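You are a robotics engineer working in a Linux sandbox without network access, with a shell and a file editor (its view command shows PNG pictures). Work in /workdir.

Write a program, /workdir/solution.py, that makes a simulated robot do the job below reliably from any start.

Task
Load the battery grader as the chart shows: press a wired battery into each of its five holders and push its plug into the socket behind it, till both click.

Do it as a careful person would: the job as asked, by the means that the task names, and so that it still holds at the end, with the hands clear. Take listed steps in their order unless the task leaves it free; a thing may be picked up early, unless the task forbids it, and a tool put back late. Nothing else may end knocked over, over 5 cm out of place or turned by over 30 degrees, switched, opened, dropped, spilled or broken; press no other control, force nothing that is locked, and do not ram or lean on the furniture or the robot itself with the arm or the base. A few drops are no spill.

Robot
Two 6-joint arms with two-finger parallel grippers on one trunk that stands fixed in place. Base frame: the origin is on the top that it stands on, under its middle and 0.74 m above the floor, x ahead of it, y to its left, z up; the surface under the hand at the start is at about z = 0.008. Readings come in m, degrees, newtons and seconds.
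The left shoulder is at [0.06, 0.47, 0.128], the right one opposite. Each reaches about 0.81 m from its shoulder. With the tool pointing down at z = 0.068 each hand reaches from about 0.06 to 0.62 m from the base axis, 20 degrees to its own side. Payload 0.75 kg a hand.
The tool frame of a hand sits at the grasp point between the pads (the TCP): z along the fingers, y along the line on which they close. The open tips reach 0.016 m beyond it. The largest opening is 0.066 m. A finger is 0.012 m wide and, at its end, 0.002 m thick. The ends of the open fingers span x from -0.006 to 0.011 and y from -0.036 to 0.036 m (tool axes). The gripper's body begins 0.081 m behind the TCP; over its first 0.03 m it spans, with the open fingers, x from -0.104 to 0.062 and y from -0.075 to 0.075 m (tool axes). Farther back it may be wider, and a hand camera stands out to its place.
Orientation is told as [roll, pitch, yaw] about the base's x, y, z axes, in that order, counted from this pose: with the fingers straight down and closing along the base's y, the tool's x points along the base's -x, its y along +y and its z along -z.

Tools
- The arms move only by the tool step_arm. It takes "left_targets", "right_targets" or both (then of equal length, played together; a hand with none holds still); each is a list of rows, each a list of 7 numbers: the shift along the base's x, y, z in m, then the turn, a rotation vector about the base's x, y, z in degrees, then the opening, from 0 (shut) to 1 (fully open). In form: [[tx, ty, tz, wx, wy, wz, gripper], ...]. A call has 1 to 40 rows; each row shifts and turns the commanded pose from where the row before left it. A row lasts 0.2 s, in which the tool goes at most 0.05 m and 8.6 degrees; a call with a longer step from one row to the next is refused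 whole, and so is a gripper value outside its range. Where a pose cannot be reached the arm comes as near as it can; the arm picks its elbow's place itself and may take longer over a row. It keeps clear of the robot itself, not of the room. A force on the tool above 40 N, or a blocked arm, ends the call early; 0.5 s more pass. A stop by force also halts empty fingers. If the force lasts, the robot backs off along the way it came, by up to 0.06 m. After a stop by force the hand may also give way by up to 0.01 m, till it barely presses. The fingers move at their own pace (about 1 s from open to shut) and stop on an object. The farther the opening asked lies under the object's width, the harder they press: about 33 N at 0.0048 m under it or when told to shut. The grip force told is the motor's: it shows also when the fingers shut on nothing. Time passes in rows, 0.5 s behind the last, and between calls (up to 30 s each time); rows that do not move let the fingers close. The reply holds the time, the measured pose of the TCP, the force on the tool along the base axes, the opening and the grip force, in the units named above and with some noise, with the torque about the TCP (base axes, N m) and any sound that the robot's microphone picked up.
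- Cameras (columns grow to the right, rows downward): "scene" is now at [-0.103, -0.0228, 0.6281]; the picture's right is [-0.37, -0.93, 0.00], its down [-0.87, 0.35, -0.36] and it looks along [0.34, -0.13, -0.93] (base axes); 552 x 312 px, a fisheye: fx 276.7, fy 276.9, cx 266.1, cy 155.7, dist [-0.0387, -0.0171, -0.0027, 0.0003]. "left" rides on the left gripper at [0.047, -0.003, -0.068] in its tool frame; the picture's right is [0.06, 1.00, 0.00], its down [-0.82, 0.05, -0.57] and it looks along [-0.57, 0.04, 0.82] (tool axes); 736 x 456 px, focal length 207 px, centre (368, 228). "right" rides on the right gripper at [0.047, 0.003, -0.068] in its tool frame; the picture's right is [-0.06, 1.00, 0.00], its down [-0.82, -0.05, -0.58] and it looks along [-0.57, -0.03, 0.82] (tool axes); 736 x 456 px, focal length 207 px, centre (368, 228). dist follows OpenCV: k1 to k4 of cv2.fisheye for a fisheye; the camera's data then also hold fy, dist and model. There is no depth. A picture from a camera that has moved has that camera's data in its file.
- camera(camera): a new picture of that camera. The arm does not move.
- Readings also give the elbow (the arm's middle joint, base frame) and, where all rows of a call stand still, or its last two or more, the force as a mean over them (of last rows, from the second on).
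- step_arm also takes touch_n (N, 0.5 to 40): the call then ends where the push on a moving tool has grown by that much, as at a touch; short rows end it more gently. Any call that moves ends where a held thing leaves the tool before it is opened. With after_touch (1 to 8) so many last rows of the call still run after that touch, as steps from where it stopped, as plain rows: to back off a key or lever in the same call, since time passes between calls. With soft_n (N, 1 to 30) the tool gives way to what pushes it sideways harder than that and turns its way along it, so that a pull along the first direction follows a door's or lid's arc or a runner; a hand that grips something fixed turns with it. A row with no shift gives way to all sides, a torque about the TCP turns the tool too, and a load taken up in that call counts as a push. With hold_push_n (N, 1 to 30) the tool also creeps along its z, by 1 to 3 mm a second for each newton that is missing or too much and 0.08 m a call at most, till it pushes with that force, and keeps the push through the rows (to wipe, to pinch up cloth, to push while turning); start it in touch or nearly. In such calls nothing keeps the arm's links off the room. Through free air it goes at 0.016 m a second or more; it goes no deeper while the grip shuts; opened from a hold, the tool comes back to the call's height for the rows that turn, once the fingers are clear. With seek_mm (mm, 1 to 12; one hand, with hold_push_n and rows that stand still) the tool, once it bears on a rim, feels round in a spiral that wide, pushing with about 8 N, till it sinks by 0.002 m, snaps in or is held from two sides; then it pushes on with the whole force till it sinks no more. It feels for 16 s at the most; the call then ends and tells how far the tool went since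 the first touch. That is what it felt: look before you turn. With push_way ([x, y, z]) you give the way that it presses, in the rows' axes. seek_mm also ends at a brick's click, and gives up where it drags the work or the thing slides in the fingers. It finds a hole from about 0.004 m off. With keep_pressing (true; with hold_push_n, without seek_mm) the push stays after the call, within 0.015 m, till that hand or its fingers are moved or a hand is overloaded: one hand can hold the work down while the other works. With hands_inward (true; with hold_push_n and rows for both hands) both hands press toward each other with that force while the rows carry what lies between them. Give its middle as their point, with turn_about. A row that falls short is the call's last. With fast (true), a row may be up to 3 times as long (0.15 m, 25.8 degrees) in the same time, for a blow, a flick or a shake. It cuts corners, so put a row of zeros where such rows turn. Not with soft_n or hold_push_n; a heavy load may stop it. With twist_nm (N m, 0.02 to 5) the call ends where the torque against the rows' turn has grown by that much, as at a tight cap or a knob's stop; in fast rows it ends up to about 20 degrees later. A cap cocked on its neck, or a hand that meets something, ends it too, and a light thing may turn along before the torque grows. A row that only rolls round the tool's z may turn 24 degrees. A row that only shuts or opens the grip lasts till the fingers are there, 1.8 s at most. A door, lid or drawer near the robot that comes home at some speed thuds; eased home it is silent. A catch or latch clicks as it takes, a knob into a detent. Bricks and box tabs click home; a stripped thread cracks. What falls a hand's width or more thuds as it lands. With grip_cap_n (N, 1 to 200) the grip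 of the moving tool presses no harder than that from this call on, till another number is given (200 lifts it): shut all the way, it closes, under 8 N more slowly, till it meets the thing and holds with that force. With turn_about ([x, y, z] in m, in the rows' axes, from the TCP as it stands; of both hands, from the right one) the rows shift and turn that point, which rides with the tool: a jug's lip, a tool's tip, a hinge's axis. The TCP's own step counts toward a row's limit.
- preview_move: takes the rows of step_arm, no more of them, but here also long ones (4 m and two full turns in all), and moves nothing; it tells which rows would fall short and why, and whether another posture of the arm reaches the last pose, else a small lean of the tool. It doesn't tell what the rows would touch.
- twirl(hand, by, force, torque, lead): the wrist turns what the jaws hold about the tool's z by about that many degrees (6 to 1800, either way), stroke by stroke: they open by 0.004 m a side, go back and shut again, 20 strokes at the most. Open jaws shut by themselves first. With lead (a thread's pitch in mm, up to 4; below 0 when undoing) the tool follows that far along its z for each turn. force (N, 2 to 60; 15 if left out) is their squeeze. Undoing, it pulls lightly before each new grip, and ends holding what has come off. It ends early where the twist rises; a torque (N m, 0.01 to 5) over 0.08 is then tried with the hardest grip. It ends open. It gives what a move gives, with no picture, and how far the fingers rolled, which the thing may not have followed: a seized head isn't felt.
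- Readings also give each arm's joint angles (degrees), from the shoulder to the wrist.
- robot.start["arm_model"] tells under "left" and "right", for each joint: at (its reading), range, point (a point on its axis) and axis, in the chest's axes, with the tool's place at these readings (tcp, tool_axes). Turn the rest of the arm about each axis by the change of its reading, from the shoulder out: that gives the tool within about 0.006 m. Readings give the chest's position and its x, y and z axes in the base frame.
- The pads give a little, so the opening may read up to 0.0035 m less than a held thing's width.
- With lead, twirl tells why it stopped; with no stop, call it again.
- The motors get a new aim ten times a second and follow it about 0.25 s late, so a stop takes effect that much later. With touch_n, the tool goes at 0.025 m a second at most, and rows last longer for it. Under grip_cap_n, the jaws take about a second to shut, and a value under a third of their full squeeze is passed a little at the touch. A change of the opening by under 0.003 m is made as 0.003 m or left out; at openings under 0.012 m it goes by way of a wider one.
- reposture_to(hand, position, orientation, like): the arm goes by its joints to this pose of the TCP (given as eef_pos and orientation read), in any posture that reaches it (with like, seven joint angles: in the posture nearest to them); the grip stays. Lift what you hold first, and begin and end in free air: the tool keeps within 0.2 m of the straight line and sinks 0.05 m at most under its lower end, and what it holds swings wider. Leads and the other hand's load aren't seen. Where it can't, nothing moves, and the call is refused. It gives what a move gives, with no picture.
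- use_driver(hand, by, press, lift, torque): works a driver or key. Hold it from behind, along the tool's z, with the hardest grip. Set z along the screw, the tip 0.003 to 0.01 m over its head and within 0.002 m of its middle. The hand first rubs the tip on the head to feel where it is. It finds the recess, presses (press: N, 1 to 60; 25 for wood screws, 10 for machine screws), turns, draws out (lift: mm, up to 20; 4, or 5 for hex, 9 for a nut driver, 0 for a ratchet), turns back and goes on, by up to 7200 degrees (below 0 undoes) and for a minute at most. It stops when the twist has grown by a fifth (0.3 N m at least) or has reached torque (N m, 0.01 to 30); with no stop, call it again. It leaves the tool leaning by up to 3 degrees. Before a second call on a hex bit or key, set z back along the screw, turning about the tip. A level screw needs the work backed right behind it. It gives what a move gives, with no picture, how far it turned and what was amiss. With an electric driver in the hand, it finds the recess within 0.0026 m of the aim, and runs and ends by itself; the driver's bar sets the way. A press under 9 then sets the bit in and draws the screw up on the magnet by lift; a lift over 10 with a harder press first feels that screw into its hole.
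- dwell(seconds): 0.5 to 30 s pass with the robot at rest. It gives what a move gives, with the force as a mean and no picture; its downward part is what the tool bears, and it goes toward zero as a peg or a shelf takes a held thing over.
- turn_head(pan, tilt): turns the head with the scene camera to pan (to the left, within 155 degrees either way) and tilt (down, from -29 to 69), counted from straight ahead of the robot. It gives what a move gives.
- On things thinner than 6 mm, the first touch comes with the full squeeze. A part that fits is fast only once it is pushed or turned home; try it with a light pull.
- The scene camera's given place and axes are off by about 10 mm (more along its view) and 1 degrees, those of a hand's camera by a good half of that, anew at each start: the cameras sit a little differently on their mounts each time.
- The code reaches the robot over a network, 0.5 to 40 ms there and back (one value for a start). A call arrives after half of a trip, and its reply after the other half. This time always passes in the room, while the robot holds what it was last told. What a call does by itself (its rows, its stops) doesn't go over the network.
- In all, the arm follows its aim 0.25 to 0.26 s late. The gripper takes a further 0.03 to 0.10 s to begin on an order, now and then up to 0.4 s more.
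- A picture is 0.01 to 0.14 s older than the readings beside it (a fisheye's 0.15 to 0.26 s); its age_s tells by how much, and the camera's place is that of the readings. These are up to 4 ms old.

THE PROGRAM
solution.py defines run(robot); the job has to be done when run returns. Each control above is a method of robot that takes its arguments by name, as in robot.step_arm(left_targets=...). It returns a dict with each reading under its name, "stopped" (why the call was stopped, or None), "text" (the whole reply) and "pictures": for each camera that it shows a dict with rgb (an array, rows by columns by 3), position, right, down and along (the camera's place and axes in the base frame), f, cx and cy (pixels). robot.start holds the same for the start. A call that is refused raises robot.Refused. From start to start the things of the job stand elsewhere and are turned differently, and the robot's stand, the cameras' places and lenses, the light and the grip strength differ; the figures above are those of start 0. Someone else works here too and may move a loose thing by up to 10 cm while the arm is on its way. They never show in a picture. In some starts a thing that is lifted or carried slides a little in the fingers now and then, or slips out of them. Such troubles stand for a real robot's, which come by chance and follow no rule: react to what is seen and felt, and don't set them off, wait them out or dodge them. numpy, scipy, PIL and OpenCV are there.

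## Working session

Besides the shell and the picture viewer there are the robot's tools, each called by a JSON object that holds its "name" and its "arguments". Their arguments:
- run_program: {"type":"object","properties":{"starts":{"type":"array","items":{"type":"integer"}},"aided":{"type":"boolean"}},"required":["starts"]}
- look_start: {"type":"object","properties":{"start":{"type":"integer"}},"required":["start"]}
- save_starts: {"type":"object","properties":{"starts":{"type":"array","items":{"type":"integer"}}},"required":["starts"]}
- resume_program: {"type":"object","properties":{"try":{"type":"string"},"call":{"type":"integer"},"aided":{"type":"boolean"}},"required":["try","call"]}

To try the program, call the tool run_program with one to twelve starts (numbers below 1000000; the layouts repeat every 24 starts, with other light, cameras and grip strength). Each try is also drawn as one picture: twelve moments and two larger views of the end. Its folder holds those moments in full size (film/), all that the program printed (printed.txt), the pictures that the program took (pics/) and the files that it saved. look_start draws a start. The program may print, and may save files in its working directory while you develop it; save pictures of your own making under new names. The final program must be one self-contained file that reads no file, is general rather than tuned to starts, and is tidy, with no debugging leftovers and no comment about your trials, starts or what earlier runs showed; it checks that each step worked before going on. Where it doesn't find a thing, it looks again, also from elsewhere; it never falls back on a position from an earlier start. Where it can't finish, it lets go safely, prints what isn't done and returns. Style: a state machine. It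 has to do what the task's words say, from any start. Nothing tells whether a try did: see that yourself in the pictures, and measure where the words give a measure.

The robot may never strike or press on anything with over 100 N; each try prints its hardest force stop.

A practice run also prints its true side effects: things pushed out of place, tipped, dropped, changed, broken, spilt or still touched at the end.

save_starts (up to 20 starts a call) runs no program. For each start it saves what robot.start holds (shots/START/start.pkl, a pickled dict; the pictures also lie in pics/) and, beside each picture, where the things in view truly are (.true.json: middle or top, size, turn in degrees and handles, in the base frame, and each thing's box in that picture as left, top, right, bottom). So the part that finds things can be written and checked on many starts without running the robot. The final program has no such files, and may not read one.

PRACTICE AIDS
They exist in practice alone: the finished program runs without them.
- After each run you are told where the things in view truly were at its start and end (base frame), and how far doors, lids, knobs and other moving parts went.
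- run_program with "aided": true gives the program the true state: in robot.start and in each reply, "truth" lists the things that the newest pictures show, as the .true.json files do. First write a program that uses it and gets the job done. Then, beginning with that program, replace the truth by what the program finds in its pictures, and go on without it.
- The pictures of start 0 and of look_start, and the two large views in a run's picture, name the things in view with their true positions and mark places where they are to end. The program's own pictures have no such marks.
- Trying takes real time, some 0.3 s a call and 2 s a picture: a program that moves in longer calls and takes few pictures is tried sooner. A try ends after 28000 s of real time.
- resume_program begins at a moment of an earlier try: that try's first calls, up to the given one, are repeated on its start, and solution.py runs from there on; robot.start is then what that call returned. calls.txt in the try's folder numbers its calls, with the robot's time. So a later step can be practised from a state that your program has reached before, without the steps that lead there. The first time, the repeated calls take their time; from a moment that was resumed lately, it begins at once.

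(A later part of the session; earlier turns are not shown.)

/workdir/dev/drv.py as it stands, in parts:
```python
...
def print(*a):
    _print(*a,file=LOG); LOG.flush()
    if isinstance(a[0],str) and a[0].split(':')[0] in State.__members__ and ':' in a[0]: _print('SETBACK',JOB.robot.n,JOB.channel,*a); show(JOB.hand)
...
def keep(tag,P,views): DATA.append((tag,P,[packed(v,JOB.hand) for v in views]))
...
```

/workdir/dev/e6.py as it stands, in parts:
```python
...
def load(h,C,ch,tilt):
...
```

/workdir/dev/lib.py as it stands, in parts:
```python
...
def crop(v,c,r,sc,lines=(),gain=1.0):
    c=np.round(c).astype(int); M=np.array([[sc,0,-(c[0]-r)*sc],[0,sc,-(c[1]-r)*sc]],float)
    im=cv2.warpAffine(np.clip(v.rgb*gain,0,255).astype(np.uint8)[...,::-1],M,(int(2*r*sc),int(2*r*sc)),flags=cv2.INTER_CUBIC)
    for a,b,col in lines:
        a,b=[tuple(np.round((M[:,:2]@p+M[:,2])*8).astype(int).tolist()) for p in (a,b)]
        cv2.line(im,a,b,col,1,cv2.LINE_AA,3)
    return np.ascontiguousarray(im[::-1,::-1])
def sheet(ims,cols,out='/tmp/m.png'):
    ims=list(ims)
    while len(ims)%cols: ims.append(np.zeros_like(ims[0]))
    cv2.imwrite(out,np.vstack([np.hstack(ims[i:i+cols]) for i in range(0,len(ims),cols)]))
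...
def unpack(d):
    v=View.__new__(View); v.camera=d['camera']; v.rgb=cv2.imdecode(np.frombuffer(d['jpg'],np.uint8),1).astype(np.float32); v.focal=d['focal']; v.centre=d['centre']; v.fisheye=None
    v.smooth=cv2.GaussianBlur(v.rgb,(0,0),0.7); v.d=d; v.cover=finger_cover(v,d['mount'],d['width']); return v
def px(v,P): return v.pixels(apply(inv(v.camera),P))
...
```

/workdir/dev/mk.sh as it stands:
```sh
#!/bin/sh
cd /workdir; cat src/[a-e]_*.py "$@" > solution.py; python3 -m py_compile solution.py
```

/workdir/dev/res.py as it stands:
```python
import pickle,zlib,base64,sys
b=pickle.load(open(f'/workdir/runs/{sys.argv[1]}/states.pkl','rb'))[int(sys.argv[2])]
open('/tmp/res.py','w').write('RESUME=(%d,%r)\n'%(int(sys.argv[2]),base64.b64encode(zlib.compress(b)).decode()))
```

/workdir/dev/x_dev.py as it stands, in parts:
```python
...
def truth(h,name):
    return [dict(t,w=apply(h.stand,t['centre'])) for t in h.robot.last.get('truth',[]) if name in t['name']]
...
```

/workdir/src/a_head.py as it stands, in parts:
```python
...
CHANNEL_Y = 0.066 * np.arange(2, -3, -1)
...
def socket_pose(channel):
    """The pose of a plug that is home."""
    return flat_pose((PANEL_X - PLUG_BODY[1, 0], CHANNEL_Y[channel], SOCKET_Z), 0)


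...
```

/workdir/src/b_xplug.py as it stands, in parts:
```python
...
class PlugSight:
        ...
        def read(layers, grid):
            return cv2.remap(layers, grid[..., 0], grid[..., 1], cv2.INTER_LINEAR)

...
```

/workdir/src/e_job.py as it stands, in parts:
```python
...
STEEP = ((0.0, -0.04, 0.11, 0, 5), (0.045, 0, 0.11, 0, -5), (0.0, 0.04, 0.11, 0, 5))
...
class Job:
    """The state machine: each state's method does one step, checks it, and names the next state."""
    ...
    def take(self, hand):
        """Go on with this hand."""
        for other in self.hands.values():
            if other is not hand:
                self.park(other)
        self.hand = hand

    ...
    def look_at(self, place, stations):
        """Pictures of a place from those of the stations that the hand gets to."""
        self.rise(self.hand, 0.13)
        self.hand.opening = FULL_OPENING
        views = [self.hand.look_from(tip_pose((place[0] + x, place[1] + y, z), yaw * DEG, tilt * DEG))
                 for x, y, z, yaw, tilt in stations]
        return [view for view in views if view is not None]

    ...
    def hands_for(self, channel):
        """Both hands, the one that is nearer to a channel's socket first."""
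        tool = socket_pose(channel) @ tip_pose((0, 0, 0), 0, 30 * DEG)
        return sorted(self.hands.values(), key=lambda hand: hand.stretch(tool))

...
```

View /workdir/runs/046_start21/film.png

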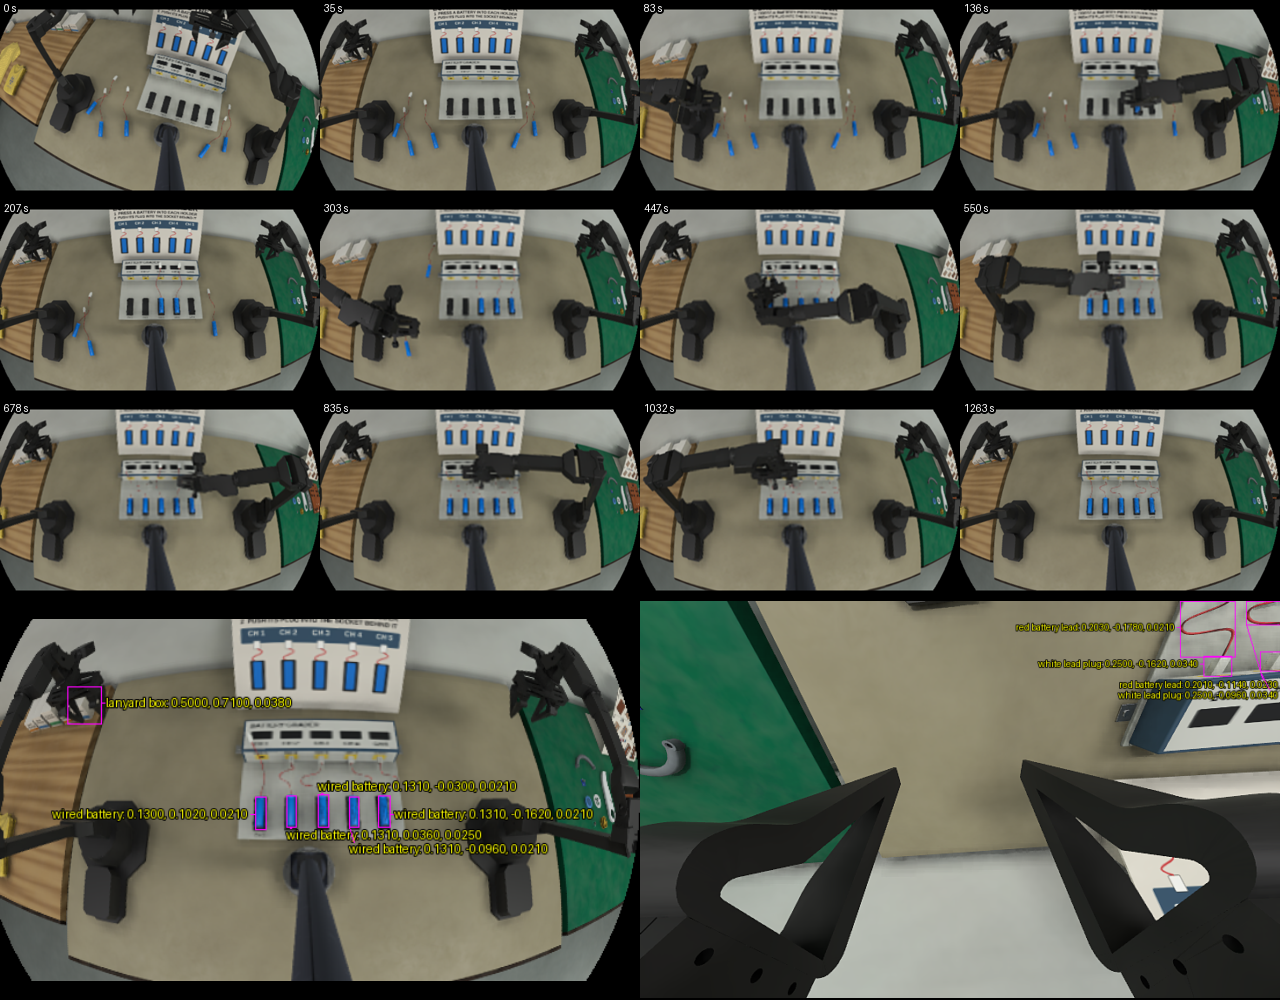

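```bash
cd /workdir && awk '/^[A-Z_]+ [0-9]+ /{p=($2>=305 && $2<=330)||($2>=463 && $2<=585)||($2>=800)} p' runs/046_start21/log.txt | grep -v '^PLAN' | cut -c1-330 | head -150; cat runs/046_start21/printed.txt | tail -30 | cut -c1-250
```

```text
CARRY_CELL 305 left 1
PRESS_CELL 308 left 1
    held cell [-4.5 -0.1  1.3] [ 0.2 -3.7 -0. ] [38, 45, 32]
    held cell [-0.  -0.1  0.1] [-0.1  0.1 -0. ] [44, 35, 36]
   [325] ['heard: snap']
    0:(0.3 0.1 11.1|0) 0:(0.4 0.1 9.4|0) 3:(0.2 0.2 8.0|4) 7:(0.1 0.0 5.9|7) 11:(-0.4 0.3 1.9|10)
SURVEY 328 left 1
PUSH_PLUG 463 left 1
   [494] ['stopped in row 2 (left hand): the arm was blocked; the commanded pose is now the measured one']
    0:(-6.6 0.1 0.3|1) 0:(-6.6 0.1 0.3|1) 1:(-6.6 -0.6 0.1|3) 3:(-6.8 -0.9 -0.4|6) 6:(-6.7 -1.3 -0.6|9) 10:(-6.8 -1.4 -0.6|13) 13:(-6.8 -1.4 -0.6|15) 16:(-6.7 -1.6 -0.7|18) 19:(-6.7 -1.6 -0.6|20) 22:(-6.7 -1.6 -0.6|25)
    held plug [-0.1  0.  -0.3] [-0.  -0.3 -0. ] [16, 16, 16, 16, 16] at [-16.5  -6.4   8. ] [ 0.3  0.1 -0.9]
TOUCH_PANEL 497 left 1
    held plug [ 0.1 -0.   0. ] [-0.  -0.4  0. ] [24, 24, 24, 24, 24] at [-7.2 -0.3  4. ] [-0.5 -0.4 -1.1]
    touch [ 0.1772  0.0037 -0.0933]
    0:(-6.9 -0.3 -1.0|-0) 0:(-5.5 -0.5 -0.9|1) 0:(-5.1 -0.5 -0.9|-0) 0:(-5.2 -0.2 -0.9|1) 1:(-5.1 -0.1 -1.0|2) 2:(-5.1 -0.2 -1.0|3) 3:(-5.1 -0.7 -1.1|4)
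PUSH_PLUG 513 left 1
   [541] ['stopped in row 2 (left hand): the arm was blocked; the commanded pose is now the measured one']
    0:(-6.9 0.6 -0.3|0) 0:(-6.9 0.5 -0.3|1) 1:(-6.9 0.7 -0.3|1) 3:(-6.9 0.7 -0.4|5) 6:(-6.9 0.7 -0.3|9) 10:(-6.9 0.7 -0.3|11) 13:(-6.9 0.6 -0.3|15) 16:(-6.9 0.6 -0.2|16) 19:(-6.9 0.6 -0.2|19) 22:(-6.9 0.6 -0.2|23)
    held plug [ 0.6  0.  -0.5] [-0.  -7.8  0.1] [17, 16, 22, 16, 22] at [-17.9  -0.8   2.4] [ 0.1 -7.7 -0.2]
TOUCH_PANEL 544 left 1
    held plug [-0.3  0.   0.2] [ 0.   7.2 -0.1] [24, 24, 16, 24, 16] at [-6.7 -0.1  4.4] [-0.2  7.6 -0.2]
    touch [-0.4279 -0.0161  0.3147]
    0:(-7.6 -1.0 -0.1|1) 0:(-6.4 -1.1 0.0|0) 0:(-4.9 -0.1 -0.1|2) 0:(-4.6 -0.2 -0.8|1) 1:(-4.7 -0.2 -0.9|3) 2:(-4.6 -0.2 -0.9|5) 3:(-4.7 -0.3 -0.9|6)
PUSH_PLUG 560 left 1
   [580] ['stopped in row 2 (left hand): the arm was blocked; the commanded pose is now the measured one']
    0:(-6.7 -0.5 -0.2|0) 0:(-6.7 -0.5 -0.3|0) 1:(-6.6 -0.9 -0.6|2) 3:(-6.6 -0.6 -0.6|6) 6:(-6.6 -0.7 -0.7|6) 10:(-6.7 -0.7 -0.7|12) 13:(-6.7 -0.7 -0.6|15) 16:(-6.6 -0.7 -0.6|16) 19:(-6.7 -0.7 -0.6|22) 22:(-6.7 -0.8 -0.6|22)
PUSH_PLUG: the plug did not click into its socket
    left tip [109.   65.8  30.9] rot [  0.9 -23.9  -0.1] F [-1.   1.  -0.1] w 0.0109 g 28.1 n 581
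FIND_PLUG 802 right 2
    lead 3 0.52 0 [0.136 0.017 0.057]
    plug 3 [138.4 150.1  74.6] [ 24.2 -36.4  89.7] 100
RELAY 813 left 0
RELAY: there is no room for the fingers at the lead
    left tip [ 50.8 169.9 114.9] rot [-0.4 -5.  -0.3] F [ 0.4 -3.4  0.5] w 0.066 g 0.1 n 813
FIND_PLUG 816 left 0
    lead 3 0.5 0 [0.134 0.017 0.06 ]
    plug 3 [138.6 149.2  75.5] [  25.3  -47.2 -105.3] 81
PICK_PLUG 825 left 0
RELAY 825 left 0
RELAY: there is no room for the fingers at the lead
    left tip [ 50.6 170.9 110.9] rot [-0.6 -5.  -0.7] F [ 0.7 -2.4 -0.2] w 0.066 g 0.0 n 825
FIND_PLUG 828 left 0
    lead 3 0.46 0 [ 0.108 -0.015 -0.006]
    plug 3 [104.1  50.   23.1] [-35.8  32.4   1.3] 91
RELAY 837 left 1
    pinch 0.124 [92.7 63.6 30.3] [-70.2  21.4   0. ] [-70. -15.  25.]
FIND_PLUG 850 left 1
    lead 3 0.54 0 [ 0.157 -0.011  0.04 ]
    plug 3 [146.3  53.6  76.1] [-34.8  32.7  52.8] -30
    lead 6 0.57 0 [ 0.143 -0.012  0.056]
    plug 6 [138.6  49.5  72.5] [-124.2   23.8   52.5] 225
PICK_PLUG 869 left 1
    pregrasp [139.   48.8  73.8] [-123.7   26.5   50.6] 48 [  0.  22. -12.] [ 7.   0.  -4.5]
    pregrasp [141.5  48.8  73.7] [-122.2   24.4   52.1] 34 [  0.  22. -12.] [ 9.   0.  -4.5]
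    width 0.0109
CARRY_PLUG 883 left 1
    held plug [-1.8 -0.3 -1.5] [ 0.2 -7.3  0. ] [10, 18, 16, 18, 12] at [-31.6  -0.1   7.6] [ 0.7 -7.5 -0.1]
TOUCH_PANEL 887 left 1
    held plug [-1.3 -0.3  1.2] [ 0.2 10.  -0.1] [8, 16, 8, 16, 8] at [-10.3  -0.6   5.7] [-0.3 10.5 -0.1]
    touch [ 3.2171  0.0977 -2.5959]
    0:(-6.8 0.1 -0.3|0) 0:(-6.8 0.2 -0.4|1) 0:(-6.8 0.2 -0.4|2) 0:(-6.8 0.2 -0.4|1) 1:(-6.8 -0.0 -0.5|1) 2:(-6.8 -0.2 -0.5|3) 3:(-6.8 -0.4 -0.6|5)
PUSH_PLUG 903 left 1
   [932] ['stopped in row 2 (left hand): the arm was blocked; the commanded pose is now the measured one']
    0:(-6.7 -0.1 0.5|2) 0:(-6.9 -0.4 -0.1|2) 1:(-6.8 -0.6 -0.9|2) 3:(-6.7 -0.7 -1.7|7) 6:(-6.8 -1.0 -1.8|7) 10:(-6.8 -1.0 -1.8|12) 13:(-6.8 -1.0 -1.8|16) 16:(-6.8 -1.0 -1.8|18) 19:(-6.8 -1.1 -1.7|19) 22:(-6.8 -1.1 -1.7|22)
    held plug [0.2 0.3 1.7] [-0.2  1.6 -0. ] [11, 10, 11, 10, 10] at [-14.8   1.1   7.6] [-0.1  0.8 -0.1]
PUSH_PLUG: the plug is not seen between the fingers
    left tip [102.6  67.2  37.7] rot [  0.  -25.7  -0.3] F [ 0.6 -3.5 -0.5] w 0.0109 g 27.7 n 935
FIND_PLUG 940 left 1
    lead 3 0.5 0 [0.135 0.017 0.057]
    plug 3 [137.8 148.7  76.7] [ 25.5 -37.3  73.1] 92
PICK_PLUG 949 left 0
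RELAY 949 left 0
RELAY: there is no room for the fingers at the lead
    left tip [ 50.1 171.6 112.7] rot [-0.5 -5.  -0.2] F [ 0.8 -2.4  0.4] w 0.066 g 0.1 n 949
FIND_PLUG 952 left 0
    lead 3 0.5 0 [0.137 0.017 0.057]
    plug 3 [140.7 150.5  73.6] [ 22.9 -51.1  83. ] 88
RELAY 961 left 0
RELAY: there is no room for the fingers at the lead
    left tip [ 48.7 170.7 112.5] rot [-0.4 -5.  -0.4] F [ 1.  -1.6  0.1] w 0.066 g 0.1 n 961
FIND_PLUG 964 left 0
    lead 3 0.43 0 [ 0.104 -0.027 -0.014]
    plug 3 [92.  39.4 23.8] [-44.7  35.6  -5. ] 0
    lead 6 0.42 0 [ 0.093 -0.026 -0.004]
    plug 6 [91.3 40.1 24.6] [-48.9  36.8 -13.3] 73
PICK_PLUG 982 left 1
    pregrasp [91.7 41.3 25.1] [-51.   38.8 -12.2] 12 [15. 45.  0.] [ 9.   0.  -4.5]
    pregrasp [92.2 41.8 24.8] [-52.5  37.3 -12.3] 25 [15. 45.  0.] [ 7.   0.  -4.5]
    width 0.0109
CARRY_PLUG 992 left 1
    held plug [ 1.5 -0.5  2. ] [0.2 1.  0.1] [8, 2, 11, 3, 10] at [-29.1   0.2   7.1] [0.2 1.1 0.2]
CARRY_PLUG: the plug is not seen between the fingers
    left tip [83.6 66.6 33.6] rot [  0.  -45.   -0.1] F [ 0.1 -0.4  1.2] w 0.0109 g 28.1 n 996
FIND_PLUG 1001 left 1
    lead 3 0.41 0 [ 0.119 -0.007  0.037]
    plug 3 [114.8  59.4  63.4] [-25.4  -9.3 -16.3] 101
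RELAY 1010 left 1
    pinch 0.129 [106.4  63.5  65.3] [-9.2 43.6 -0. ] [ -9. -15.  -8.]
FIND_PLUG 1022 left 1
    lead 3 0.5 0 [ 0.148 -0.026  0.038]
    plug 3 [144.2  39.4  64.2] [-37.7 -10.2   4.4] 84
PICK_PLUG 1032 left 1
    pregrasp [144.4  39.3  64. ] [-39.6 -12.    6.4] 30 [ 0. 30.  0.] [ 9.  0. -3.]
    pregrasp [143.9  40.1  63.8] [-40.   -9.    6.6] 15 [ 0. 30.  0.] [ 9.   0.  -1.5]
    width 0.0109
CARRY_PLUG 1046 left 1
    held plug [ 1.1 -0.1  0.7] [ 0.1 -1.   0.1] [17, 9, 18, 12, 17] at [-27.    0.    8.1] [ 0.1 -1.9  0.2]
TOUCH_PANEL 1050 left 1
    held plug [-0.5 -0.   0.5] [-0.  -6.3  0.1] [23, 13, 23, 13, 23] at [-7.5 -1.1  5.5] [-0.4 -5.9 -0.1]
    touch [ 0.9191  0.0261 -0.4027]
    0:(-6.8 -1.2 0.2|1) 0:(-6.7 -1.3 0.2|0) 0:(-6.8 -1.6 0.2|0) 0:(-6.9 -1.6 0.4|1) 1:(-5.1 -1.2 0.3|0) 2:(-5.1 -1.3 0.2|3) 3:(-5.1 -1.3 0.2|5)
PUSH_PLUG 1081 left 1
   [1115] ['heard: snap']
    0:(-7.1 -1.6 1.6|-0) 0:(-6.6 -1.7 1.4|1) 1:(-6.6 -1.6 1.4|4) 3:(-6.6 -1.7 1.5|6) 6:(-6.6 -1.7 1.5|8) 10:(-6.6 -1.8 1.6|10) 13:(-5.0 -0.5 1.8|13) 16:(-5.0 -0.5 1.8|17) 19:(-5.0 -0.5 1.8|19) 22:(0.0 -0.0 1.9|18)
FIND_PLUG 1118 left 1
    lead 3 0.5 0 [0.134 0.017 0.059]
    plug 3 [136.5 149.1  76.6] [ 26.2 -46.   80.7] 68
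PICK_PLUG 1128 left 0
RELAY 1128 left 0
RELAY: there is no room for the fingers at the lead
    left tip [ 49.5 172.8 114.2] rot [ 0.  -4.9 -0.3] F [-0.3 -1.9  0.8] w 0.066 g 0.0 n 1128
FIND_PLUG 1131 left 0
    lead 3 0.51 0 [0.134 0.017 0.06 ]
    plug 3 [140.6 150.2  73.7] [ 24.8 -51.  -97.3] 90
PICK_PLUG 1140 left 0
RELAY 1140 left 0
RELAY: there is no room for the fingers at the lead
    left tip [ 49.4 172.7 110.7] rot [-0.2 -4.9 -0.2] F [ 0.5 -2.3  1. ] w 0.066 g 0.1 n 1140
CHECK 1144 left 0
FINISH 1144 left 0
SETBACK 254 1 FETCH: the battery is caught
SETBACK 374 0 RELAY: there is no room for the fingers at the lead
SETBACK 386 0 RELAY: there is no room for the fingers at the lead
SETBACK 418 1 CARRY_PLUG: the plug is not seen between the fingers
SETBACK 581 1 PUSH_PLUG: the plug did not click into its socket
SETBACK 813 0 RELAY: there is no room for the fingers at the lead
SETBACK 825 0 RELAY: there is no room for the fingers at the lead
SETBACK 935 1 PUSH_PLUG: the plug is not seen between the fingers
SETBACK 949 0 RELAY: there is no room for the fingers at the lead
SETBACK 961 0 RELAY: there is no room for the fingers at the lead
SETBACK 996 1 CARRY_PLUG: the plug is not seen between the fingers
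SETBACK 1128 0 RELAY: there is no room for the fingers at the lead
SETBACK 1140 0 RELAY: there is no room for the fingers at the lead
seated [0, 1, 2, 3, 4] plugged {1, 2, 3, 4}
```

```bash
cd /workdir && grep -c pop runs/046_start*/log.txt; awk '/^[A-Z_]+ [0-9]+ /{p=($2>=630 && $2<=1100)} p' runs/046_start13/log.txt | grep -v '^PLAN' | cut -c1-300 | head -120; tail -5 runs/046_start13/log.txt
```

```text
runs/046_start12/log.txt:0
runs/046_start13/log.txt:0
runs/046_start21/log.txt:0
runs/046_start22/log.txt:0
PICK_PLUG 641 right 1
RELAY 641 right 1
    pinch 0.097 [102.7 101.7  36.2] [90.9 13.1  0. ] [ 91. -13.   0.]
FIND_PLUG 656 left 1
    lead 3 0.62 0 [0.162 0.008 0.039]
    plug 3 [155.4  72.   66.6] [ -9.2 -24.4   6.2] 92
PICK_PLUG 667 right 1
    pregrasp [153.8  72.1  66.5] [ -6.8 -19.    5.9] 40 [ 0. 30.  0.] [ 9.   0.  -4.5]
    pregrasp [153.   72.   66.6] [ -8.5 -16.5  10.4] 31 [ 0. 30.  0.] [ 9.   0.  -4.5]
    width 0.0109
CARRY_PLUG 680 right 1
    held plug [ 1.5 -0.1 -0.1] [-0.   3.9  0.2] [23, 12, 24, 24, 23] at [-25.5   2.1   7.2] [-0.   3.9  0.1]
TOUCH_PANEL 684 right 1
    held plug [ 1.1 -0.  -0.6] [-0.  -0.1  0.3] [23, 22, 24, 23, 22] at [-5.8  1.8  4.6] [ 0.3 -0.   0.2]
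    touch [-1.2289  0.0273  0.5507]
    0:(-6.5 -0.3 0.3|2) 0:(-5.2 -0.6 0.7|1) 0:(-4.6 0.7 0.4|2) 0:(-4.6 0.7 0.4|3) 1:(-4.5 1.3 0.1|4) 2:(-4.6 2.1 0.1|5) 3:(-4.6 2.1 0.1|5)
PUSH_PLUG 700 right 1
   [718] ['heard: snap']
    0:(-7.7 0.0 -0.4|3) 0:(-7.7 0.0 -0.4|3) 1:(-7.4 0.2 -0.4|4) 3:(-7.0 0.3 -0.4|5) 6:(-6.0 0.4 -0.4|7) 10:(-5.5 0.3 -0.5|14) 13:(-5.5 0.3 -0.5|15) 16:(-4.5 -0.2 -0.5|16) 19:(-1.3 -0.1 -0.5|18)
FIND_PLUG 721 right 1
    lead 3 0.55 0 [ 0.101  0.093 -0.015]
    plug 3 [98.3 90.  12.3] [39.5 -4.6  4.9] 94
PICK_PLUG 731 right 2
    pregrasp [98.  90.1 12.5] [37.6 -8.6  6.8] 51 [ 0. 30.  0.] [ 9.   0.  -1.5]
    pregrasp [97.1 88.8 11. ] [ 42.9 -16.1  -2. ] 36 [ 0. 30.  0.] [ 9.   0.  -1.5]
    width 0.0109
CARRY_PLUG 744 right 2
    held plug [ 1.1 -0.1 -1.6] [ 0.1 -2.7 -0.1] [14, 14, 10, 15, 15] at [-27.4   2.7  12.3] [-0.2 -3.3  1.1]
TOUCH_PANEL 748 right 2
    held plug [-0.5 -0.7  0.2] [ 0.4 -0.4 -0.1] [19, 19, 15, 15, 19] at [-2.2 -1.5  6.5] [ 0.4 -0.4  0.6]
    touch [-4.7742  0.1292  2.9203]
    0:(-7.9 0.5 -0.3|2) 0:(-6.0 -0.0 -0.3|2) 0:(-4.4 0.7 -0.4|3) 0:(-2.7 1.1 0.3|2) 1:(0.0 -1.5 0.8|1) 2:(0.3 -1.4 1.2|4) 3:(0.3 -0.9 1.2|6)
PUSH_PLUG 764 right 2
   [784] ['stopped in row 2 (right hand): the arm was blocked (hand on something outside); the commanded pose is now the measured one']
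    0:(-7.7 0.8 -0.5|2) 0:(-7.7 0.8 -0.5|2) 1:(-7.1 0.9 -0.5|4) 3:(-6.3 0.8 -0.4|5) 6:(-6.3 0.7 -0.5|10) 10:(-5.6 0.2 -0.6|10) 13:(-4.8 -0.2 -0.7|15) 16:(-4.8 -0.1 -0.7|20) 19:(-4.8 -0.1 -0.7|22) 22:(-4.9 -0.1 -0.7|27)
    held plug [-1.1  0.5  2.3] [-0.2  6.8  0. ] [22, 18, 11, 19, 24] at [-5.8  0.4  1.9] [-0.6  6.2 -0.7]
TOUCH_PANEL 787 right 2
    held plug [-0. -0. -0.] [ 0.  -2.5 -0. ] [21, 22, 21, 22, 23] at [-8.2  0.8  4.8] [ 0.5 -2.4  0.4]
    touch [ 1.2964 -0.0231 -0.6102]
    0:(-6.1 -0.3 0.2|2) 0:(-6.1 0.7 -0.6|4) 0:(-6.1 0.9 -0.5|3) 0:(-6.1 0.9 -0.5|3) 1:(-6.1 1.1 -0.5|3) 2:(-6.1 1.1 -0.1|5) 3:(-6.2 1.1 -0.1|8)
PUSH_PLUG 809 right 2
   [827] ['stopped in row 2 (right hand): the arm was blocked (hand on something outside); the commanded pose is now the measured one']
    0:(-8.2 -0.8 0.1|1) 0:(-7.9 -0.9 -0.5|1) 1:(-7.6 -1.2 -0.7|2) 3:(-6.8 -1.0 -0.4|2) 6:(-6.4 -1.1 -0.5|7) 10:(-6.4 -1.0 -0.5|10) 13:(-5.5 -0.5 -0.6|12) 16:(-4.7 0.0 -0.3|15) 19:(-4.8 0.1 -0.4|21) 22:(-4.9 0.1 -0.4|26)
    held plug [-0.1  0.  -0.2] [ 0.  -0.6 -0.1] [15, 15, 15, 14, 15] at [-21.1  -2.6  -3.1] [-0.  -0.2 -0.5]
TOUCH_PANEL 830 right 2
    held plug [-0.3 -0.   0.2] [ 0.1  0.2 -0.1] [17, 17, 17, 16, 17] at [-7.2  1.3  5.1] [ 0.6  0.3 -0.1]
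    touch [ 0.2052 -0.0044 -0.1103]
    0:(-6.0 1.4 0.9|2) 0:(-4.7 1.1 0.6|4) 0:(-4.8 1.3 0.0|4) 0:(-4.8 1.4 0.1|4) 1:(-4.9 1.6 -0.3|3) 2:(-4.9 1.3 -0.3|4) 3:(-4.9 1.3 -0.3|6)
PUSH_PLUG 847 right 2
   [875] ['stopped in row 2 (right hand): the force on the tool passed its limit at 40 N (the readings are from after the stop); the commanded pose is now the measured one']
    0:(-7.5 0.7 -0.0|3) 0:(-7.5 0.7 -0.0|2) 1:(-7.4 0.7 -0.3|3) 3:(-6.4 0.8 -0.3|5) 6:(-5.9 0.8 -0.5|10) 10:(-5.9 0.7 -0.5|13) 13:(-4.9 0.4 -0.4|15) 16:(-4.9 0.4 -0.3|19) 19:(-5.0 0.4 -0.3|24) 22:(-4.9 0.4 -0.4|26)
PUSH_PLUG: the plug did not click into its socket
    right tip [119.    0.5  29.6] rot [ -0.1 -31.   -0.2] F [ 0.6 -0.2 -3. ] w 0.0108 g 32.3 n 876
FIND_PLUG 881 right 2
    lead 3 0.5 0 [ 0.107  0.032 -0.015]
    plug 3 [119.9   5.5  62.7] [  5.1 -10.5  -3.5] 111
PICK_PLUG 890 right 2
    pregrasp [119.9   5.4  62.7] [ 5.8 -9.5 -2.6] 42 [ 0. 30.  0.] [ 9.   0.  -1.5]
    pregrasp [120.7   5.4  62.8] [  4.6 -10.2  -2.5] 35 [ 0. 30.  0.] [ 9.   0.  -1.5]
    width 0.0109
CARRY_PLUG 905 right 2
    held plug [-0.2 -0.1 -0.2] [-0.   0.5  0.2] [18, 17, 16, 16, 17] at [-28.7  -1.    7.1] [-0.5  0.9  1. ]
TOUCH_PANEL 909 right 2
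    held plug [-0.1  0.1  0.1] [-0.1  0.3  0. ] [22, 21, 20, 20, 21] at [-6.  -0.3  4.1] [ 0.5  0.3 -0. ]
    touch [-0.9785  0.0169  0.5324]
    0:(-6.7 -0.9 -0.2|3) 0:(-5.9 -1.2 -0.2|1) 0:(-5.4 0.0 0.1|2) 0:(-4.8 -0.3 -1.0|2) 1:(-3.9 -0.8 -0.7|5) 2:(-3.9 -0.5 -0.8|4) 3:(-4.0 -0.2 -1.0|7)
PUSH_PLUG 926 right 2
   [951] ['heard: snap']
    0:(-7.9 1.2 -0.2|1) 0:(-7.9 1.1 -0.2|2) 1:(-7.2 0.9 -0.1|2) 3:(-6.6 1.0 -0.3|4) 6:(-5.7 0.9 -0.3|7) 10:(-5.7 0.8 -0.3|15) 13:(-5.7 0.8 -0.3|14) 16:(-2.5 0.3 -0.2|13) 19:(-0.3 0.0 -0.1|21)
FIND_PLUG 954 right 2
    lead 3 0.64 1 [0.15  0.004 0.057]
    plug 3 [ 154.1 -126.6   74.8] [  3.3 -50.6  -2.5] 81
PICK_PLUG 964 right 4
    pregrasp [ 152.8 -127.2   77.7] [ -1.4 -49.    0.9] 41 [15. 22.  0.] [ 9.   0.  -4.5]
    pregrasp [ 152.3 -126.4   77.8] [ -1.  -50.9   4.4] 35 [15. 22.  0.] [ 9.   0.  -4.5]
    width 0.0109
CARRY_PLUG 976 right 4
    held plug [ 1.2 -0.   0.1] [ 0.1 -5.4 -0. ] [20, 8, 20, 20, 19] at [-27.3  -1.5   5.5] [-0.5 -6.4 -0.7]
TOUCH_PANEL 980 right 4
    held plug [ 0.4 -0.  -0.4] [ 0.1 -5.6 -0.1] [16, 12, 15, 12, 15] at [-3.7  0.4  5.4] [ 0.8 -5.3 -0.2]
    touch [-2.9959  0.0649  2.4483]
    0:(-6.8 0.5 0.4|2) 0:(-6.8 0.5 0.4|3) 0:(-6.0 -0.2 -0.8|2) 0:(-6.0 -0.2 -0.8|1) 1:(-4.3 0.1 0.4|2) 2:(-2.7 0.5 1.4|5) 3:(-2.6 0.7 0.7|8)
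PUSH_PLUG 995 right 4
   [1013] ['stopped in row 2 (right hand): the force on the tool passed its limit at 41 N (the readings are from after the stop); the commanded pose is now the measured one']
    0:(-7.8 0.3 0.9|2) 0:(-6.5 0.0 0.3|2) 1:(-5.6 0.6 0.5|4) 3:(-5.6 0.8 0.2|8) 6:(-5.6 1.0 -0.1|13) 10:(-5.5 1.4 -0.3|17) 13:(-5.5 1.4 -0.3|19) 16:(-5.4 1.6 -0.2|21) 19:(-4.5 1.8 0.5|25) 22:(-4.5 1.8 0.5|35)
    held plug [ 2.  -0.1 -1.8] [0.  1.1 0.1] [21, 11, 24, 24, 19] at [-14.5  -1.5  -5. ] [ 0.1  0.8 -0.1]
TOUCH_PANEL 1016 right 4
    held plug [ 0.2  0.  -0.5] [ 0.1 -0.2 -0.2] [15, 16, 12, 15, 14] at [-2.1 -0.1  5.4] [ 0.8  0.3 -0.1]
    touch [-4.9411  0.112   4.8051]
    0:(-6.1 0.3 0.3|2) 0:(-5.4 1.1 0.4|2) 0:(-3.9 0.1 0.1|2) 0:(-2.4 1.3 0.6|2) 1:(-0.3 0.4 0.6|4) 2:(-0.4 0.4 0.6|4) 3:(-0.4 0.4 0.7|6)
TOUCH_PANEL: the plug does not touch the panel where it should
    right tip [ 112.8 -132.9   34. ] rot [ -0.1 -10.5   0.4] F [ 0.4 -0.7 -0.1] w 0.0108 g 32.1 n 1032
FIND_PLUG 1037 right 4
    lead 3 0.52 1 [ 0.124 -0.006  0.045]
    plug 3 [ 119.2 -137.    69.3] [ 5.5 19.8 -5.4] 109
PICK_PLUG 1046 right 4
    pregrasp [ 119.3 -137.3   69.1] [ 6.1 20.4 -5.5] 33 [ 0. 30.  0.] [ 9.   0.  -4.5]
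    pregrasp [ 119.1 -137.5   69.3] [ 6.  20.8 -4.9] 31 [ 0. 30.  0.] [ 9.   0.  -4.5]
    width 0.0109
CARRY_PLUG 1057 right 4
    held plug [ 1.  -0.1 -0.9] [-0.  -1.7  0.3] [22, 22, 24, 24, 22] at [-30.3  -1.7   5.2] [-0.3 -2.4 -0.4]
TOUCH_PANEL 1061 right 4
    held plug [-0.1 -0.   0. ] [0.  0.2 0.1] [24, 23, 23, 23, 23] at [-6.   0.2  4.3] [ 1.  -0.1  0.2]
    touch [-0.9743  0.0108  0.5277]
    0:(-7.0 -0.1 -0.0|2) 0:(-5.6 1.3 0.4|2) 0:(-4.6 -0.1 -0.4|3) 0:(-4.6 0.3 -0.3|3) 1:(-4.6 0.4 -0.4|6) 2:(-4.6 0.5 -0.5|6) 3:(-4.6 0.5 -0.5|8)
PUSH_PLUG 1084 right 4
   [1102] ['heard: snap']
    0:(-7.7 1.2 -0.6|3) 0:(-7.7 1.2 -0.5|4) 1:(-7.4 1.0 -0.4|4) 3:(-7.0 0.9 -0.5|5) 6:(-6.2 1.2 -0.3|10) 10:(-5.5 0.5 -0.8|15) 13:(-5.4 0.4 -0.8|21) 16:(-2.6 0.3 -0.6|15) 19:(-0.1 0.1 -0.4|26)
   [1165] ['heard: snap']
    0:(-7.4 1.1 -0.2|3) 0:(-7.4 1.1 -0.2|3) 1:(-7.1 1.1 -0.3|3) 3:(-6.4 1.2 -0.1|6) 6:(-5.9 0.8 -0.1|8) 10:(-5.7 0.9 -0.2|15) 13:(-2.3 0.4 -0.1|11) 16:(-0.3 0.2 -0.4|22)
PLAN 1168 right 3
CHECK 1168 right 3
FINISH 1168 right 3
```

```bash
cd /workdir && cat > /tmp/exp.py <<'EOF'
def _check(self):
    for ch in range(5):
        self.take(self.hands_for(ch)[0]); y=CHANNEL_Y[ch]
        vs=self.look_at((0.0,y),STEEP)+self.look_at((0.105,y),STEEP)
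        keep('chk%d'%ch,socket_pose(ch),vs)
        if ch in(1,3):
          for t in truth(self.hand,''):
            if 'plug' in t['name'] or t['name']=='wired battery': print({k:v for k,v in t.items() if k not in('box',)})
    return None
Job.check=_check
EOF
python3 dev/res.py 046_start21 1144 && python3 - <<'EOF'
import pickle
S=pickle.load(open('/workdir/runs/046_start21/states.pkl','rb')); print(pickle.loads(S[1144])[0])
EOF
cat >> /tmp/exp.py <<'EOF'
Job.finish=_check
EOF
dev/mk.sh dev/x_dev.py dev/drv.py /tmp/res.py /tmp/exp.py
```

```text
FINISH
```

{"name": "resume_program", "arguments": {"try": "046_start21", "call": 1144, "aided": true}}

```text
start 21: the program ran to its end; ended at 1318 s after 96 calls; force stops 0; side effects: none; picture: runs/047_start21/film.png
truly, at the start (base frame, m): wired battery middle [-0.055, 0.268, 0.009], turned -74.0 degrees; wired battery middle [0.02, 0.347, 0.009], turned -107.0 degrees; white lead plug middle [0.192, 0.296, 0.004], turned -107.0 degrees; wired battery middle [-0.016, 0.163, 0.009], turned -72.0 degrees; red battery lead middle [0.068, -0.219, 0.003]; wired battery middle [-0.02, -0.171, 0.009], turned -114.0 degrees; white lead plug middle [0.145, -0.243, 0.004], turned -114.0 degrees; red battery lead middle [0.126, -0.265, 0.003]; wired battery middle [0.027, -0.26, 0.009], turned -88.0 degrees; white lead plug middle [0.206, -0.255, 0.004], turned -88.0 degrees; loading chart middle [0.453, -0.012, 0.133], turned -90.0 degrees
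truly, at the end (base frame, m): red battery lead middle [0.223, 0.103, 0.035]; wired battery middle [0.13, 0.102, 0.021], turned -90.0 degrees; white lead plug middle [0.278, 0.124, 0.083], turned -174.0 degrees; red battery lead middle [0.202, 0.041, 0.049]; wired battery middle [0.131, 0.036, 0.025], turned 75.0 degrees; white lead plug middle [0.25, 0.036, 0.034], turned -90.0 degrees; red battery lead middle [0.202, -0.013, 0.022]; wired battery middle [0.131, -0.03, 0.021], turned -90.0 degrees; white lead plug middle [0.25, -0.03, 0.034], turned -90.0 degrees; red battery lead middle [0.201, -0.114, 0.023]; wired battery middle [0.131, -0.096, 0.021], turned -90.0 degrees; white lead plug middle [0.25, -0.096, 0.034], turned -90.0 degrees; red battery lead middle [0.203, -0.178, 0.021]; wired battery middle [0.131, -0.162, 0.021], turned -90.0 degrees; white lead plug middle [0.25, -0.162, 0.034], turned -90.0 degrees; loading chart middle [0.503, -0.032, 0.133], turned -92.0 degrees
seated [0, 1, 2, 3, 4] plugged {1, 2, 3, 4}
```

```bash
cd /workdir && grep -v '^ ' runs/047_start21/log.txt | cut -c1-260 | head -30; ls shots | head -30 | tr '\n' ' '; python3 - <<'EOF'
import json,glob,numpy as np
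for s in sorted(map(int,[p.split('/')[-1] for p in glob.glob('/workdir/shots/*')])):
    T={}
    for f in glob.glob(f'/workdir/shots/{s}/pics/*.true.json'):
        d=json.load(open(f)); d=d if isinstance(d,list) else d.get('things',d)
        for t in d: T[t['name'],str(t.get('centre'))]=t
    print(s,[(n[:22],t.get('centre'),t.get('size'),t.get('turn',t.get('yaw'))) for (n,_),t in T.items() if not any(w in n for w in('battery','plug'))])
EOF
```

```text
FINISH 1144 left 0
{'name': 'wired battery', 'centre': [0.13, 0.102, 0.021], 'size': [0.018, 0.065, 0.018], 'yaw': -90.0, 'tilt': 89, 'foot_top_z': [0.012, 0.031], 'w': array([-0.0006,  0.1329,  0.0204])}
{'name': 'white lead plug', 'centre': [0.278, 0.124, 0.083], 'size': [0.012, 0.008, 0.024], 'yaw': -174.0, 'tilt': 125, 'foot_top_z': [0.07, 0.095], 'w': array([0.1474, 0.1552, 0.0824])}
{'name': 'wired battery', 'centre': [0.131, 0.036, 0.025], 'size': [0.018, 0.065, 0.018], 'yaw': 75.0, 'tilt': 113, 'foot_top_z': [0.009, 0.041], 'w': array([0.0005, 0.0669, 0.0244])}
{'name': 'white lead plug', 'centre': [0.25, 0.036, 0.034], 'size': [0.012, 0.008, 0.024], 'yaw': -90.0, 'tilt': 87, 'foot_top_z': [0.03, 0.039], 'w': array([0.1195, 0.0671, 0.0334])}
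{'name': 'wired battery', 'centre': [0.131, -0.03, 0.021], 'size': [0.018, 0.065, 0.018], 'yaw': -90.0, 'tilt': 2, 'foot_top_z': [0.012, 0.031], 'w': array([0.0006, 0.0009, 0.0204])}
{'name': 'white lead plug', 'centre': [0.25, -0.03, 0.034], 'size': [0.012, 0.008, 0.024], 'yaw': -90.0, 'tilt': 87, 'foot_top_z': [0.03, 0.039], 'w': array([0.1196, 0.0011, 0.0334])}
{'name': 'wired battery', 'centre': [0.131, -0.096, 0.021], 'size': [0.018, 0.065, 0.018], 'yaw': -90.0, 'tilt': 1, 'foot_top_z': [0.012, 0.03], 'w': array([ 0.0007, -0.0651,  0.0204])}
{'name': 'white lead plug', 'centre': [0.25, -0.096, 0.034], 'size': [0.012, 0.008, 0.024], 'yaw': -90.0, 'tilt': 91, 'foot_top_z': [0.029, 0.038], 'w': array([ 0.1197, -0.0649,  0.0334])}
{'name': 'wired battery', 'centre': [0.131, -0.162, 0.021], 'size': [0.018, 0.065, 0.018], 'yaw': -90.0, 'tilt': 0, 'foot_top_z': [0.012, 0.03], 'w': array([ 0.0008, -0.1311,  0.0204])}
{'name': 'white lead plug', 'centre': [0.25, -0.162, 0.034], 'size': [0.012, 0.008, 0.024], 'yaw': -90.0, 'tilt': 90, 'foot_top_z': [0.03, 0.038], 'w': array([ 0.1198, -0.1309,  0.0334])}
{'name': 'wired battery', 'centre': [0.13, 0.102, 0.021], 'size': [0.018, 0.065, 0.018], 'yaw': -90.0, 'tilt': 89, 'foot_top_z': [0.012, 0.031], 'w': array([-0.0032,  0.1311,  0.0205])}
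{'name': 'white lead plug', 'centre': [0.278, 0.124, 0.083], 'size': [0.012, 0.008, 0.024], 'yaw': -174.0, 'tilt': 125, 'foot_top_z': [0.07, 0.095], 'w': array([0.1447, 0.1537, 0.0825])}
{'name': 'wired battery', 'centre': [0.131, 0.036, 0.025], 'size': [0.018, 0.065, 0.018], 'yaw': 75.0, 'tilt': 113, 'foot_top_z': [0.009, 0.041], 'w': array([-0.0019,  0.0651,  0.0245])}
{'name': 'white lead plug', 'centre': [0.25, 0.036, 0.034], 'size': [0.012, 0.008, 0.024], 'yaw': -90.0, 'tilt': 87, 'foot_top_z': [0.03, 0.039], 'w': array([0.1171, 0.0656, 0.0335])}
{'name': 'wired battery', 'centre': [0.131, -0.03, 0.021], 'size': [0.018, 0.065, 0.018], 'yaw': -90.0, 'tilt': 2, 'foot_top_z': [0.012, 0.031], 'w': array([-0.0016, -0.0009,  0.0205])}
{'name': 'white lead plug', 'centre': [0.25, -0.03, 0.034], 'size': [0.012, 0.008, 0.024], 'yaw': -90.0, 'tilt': 87, 'foot_top_z': [0.03, 0.039], 'w': array([ 0.1174, -0.0004,  0.0335])}
{'name': 'wired battery', 'centre': [0.131, -0.096, 0.021], 'size': [0.018, 0.065, 0.018], 'yaw': -90.0, 'tilt': 1, 'foot_top_z': [0.012, 0.03], 'w': array([-0.0013, -0.0669,  0.0205])}
{'name': 'white lead plug', 'centre': [0.25, -0.096, 0.034], 'size': [0.012, 0.008, 0.024], 'yaw': -90.0, 'tilt': 91, 'foot_top_z': [0.029, 0.038], 'w': array([ 0.1177, -0.0664,  0.0335])}
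{'name': 'wired battery', 'centre': [0.131, -0.162, 0.021], 'size': [0.018, 0.065, 0.018], 'yaw': -90.0, 'tilt': 0, 'foot_top_z': [0.012, 0.03], 'w': array([-0.001 , -0.1329,  0.0205])}
{'name': 'white lead plug', 'centre': [0.25, -0.162, 0.034], 'size': [0.012, 0.008, 0.024], 'yaw': -90.0, 'tilt': 90, 'foot_top_z': [0.03, 0.038], 'w': array([ 0.118 , -0.1324,  0.0335])}
0 1 10 11 12 13 14 15 16 17 18 19 2 20 21 22 23 3 4 5 6 7 8 9 0 [('loading chart', [0.658, -0.058, 0.133], [0.42, 0.183, 0.265], -88.0)]
1 [('loading chart', [0.656, -0.015, 0.133], [0.42, 0.183, 0.265], -89.0)]
2 [('loading chart', [0.669, -0.025, 0.133], [0.42, 0.183, 0.265], -89.0)]
3 [('loading chart', [0.663, -0.049, 0.133], [0.42, 0.183, 0.265], -92.0)]
4 [('loading chart', [0.665, -0.045, 0.133], [0.42, 0.183, 0.265], -92.0)]
5 [('loading chart', [0.669, -0.08, 0.133], [0.42, 0.183, 0.265], -90.0)]
6 [('loading chart', [0.668, 0.041, 0.133], [0.42, 0.183, 0.265], -91.0)]
7 [('loading chart', [0.506, -0.09, 0.133], [0.42, 0.183, 0.265], -91.0)]
8 [('loading chart', [0.614, -0.048, 0.133], [0.42, 0.183, 0.265], -91.0)]
9 [('loading chart', [0.608, -0.043, 0.133], [0.42, 0.183, 0.265], -90.0)]
10 [('loading chart', [0.658, 0.004, 0.133], [0.42, 0.183, 0.265], -91.0)]
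11 [('loading chart', [0.616, -0.156, 0.133], [0.42, 0.183, 0.265], -92.0)]
12 [('loading chart', [0.66, -0.034, 0.133], [0.42, 0.183, 0.265], -90.0)]
13 [('loading chart', [0.604, -0.106, 0.133], [0.42, 0.183, 0.265], -90.0)]
14 [('loading chart', [0.601, -0.125, 0.133], [0.42, 0.183, 0.265], -90.0)]
15 [('loading chart', [0.61, -0.115, 0.133], [0.42, 0.183, 0.265], -93.0)]
16 [('loading chart', [0.653, -0.101, 0.133], [0.42, 0.183, 0.265], -90.0)]
17 [('loading chart', [0.671, 0.082, 0.133], [0.42, 0.183, 0.265], -91.0)]
18 [('loading chart', [0.614, -0.143, 0.133], [0.42, 0.183, 0.265], -92.0)]
19 [('loading chart', [0.61, -0.071, 0.133], [0.42, 0.183, 0.265], -90.0)]
20 [('loading chart', [0.614, -0.073, 0.133], [0.42, 0.183, 0.265], -89.0)]
21 [('loading chart', [0.453, -0.012, 0.133], [0.42, 0.183, 0.265], -90.0)]
22 [('loading chart', [0.658, -0.048, 0.133], [0.42, 0.183, 0.265], -91.0)]
23 [('loading chart', [0.655, -0.091, 0.133], [0.42, 0.183, 0.265], -89.0)]
```

```bash
cd /workdir && cat dev/t6.py | head -20; cat > /tmp/v.py <<'EOF'
exec(open('/workdir/dev/lib.py').read())
D=pickle.load(open('/workdir/runs/047_start21/data.pkl','rb'))
ims=[]
for tag,P,vs in D[1:2]:
    for i,d in enumerate(vs):
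        v=unpack(d); c=px(v,np.array([0.0 if i<3 else 0.07,P[1,3],0.02])); ims.append(crop(v,c,110,2))
sheet(ims,3)
EOF
python3 /tmp/v.py
```

```text
exec(open('/workdir/dev/lib.py').read())
def wire(v,P):
    eye=apply(inv(P),v.camera[:3,3])[None]; ok=unhidden(PLUG_EDGES[:,:3],eye)[0]
    e=PLUG_EDGES[ok]; return [(a,b,(0,200,0)) for a,b in zip(px(v,apply(P,e[:,:3]-0.4*MM*e[:,3:6])),px(v,apply(P,e[:,:3]+0.4*MM*e[:,3:6])))]
def along(place,way):
    y=unit(np.cross((0,0,1),way)); return pose(np.stack([way,y,np.cross(way,y)],1),place)
if __name__=='__main__':
  ims=[]
  for f in sys.argv[1:]:
   for k,c,vs in pickle.load(open(f,'rb')):
    if k!='seated' or len(vs)<6: continue
    V=[unpack(d) for d in vs]; t0=time.time()
    L,sc=trace_lead(V[:3],c); G=along(L[-1],unit(L[-1]-L[-5]))
    P,s=fit_plug(V[:3],G,np.r_[20*DEG,12*DEG,12*DEG,6*MM,1.5*MM,1.5*MM]); t1=time.time()
    print(round(sc,2),pp(G),'->',pp(P),round(s),round(t1-t0,1))
    for i,v in enumerate(V):
        Q=P
        if i>2:
            Q,s=fit_plug([v],P,np.r_[10*DEG,6*DEG,6*DEG,1.5*MM,1.5*MM,1.5*MM]); print('      ',i,pp(Q),round(s))
        ims.append(crop(v,px(v,apply(Q,(0.01,0,0))),30,4,wire(v,Q)))
```

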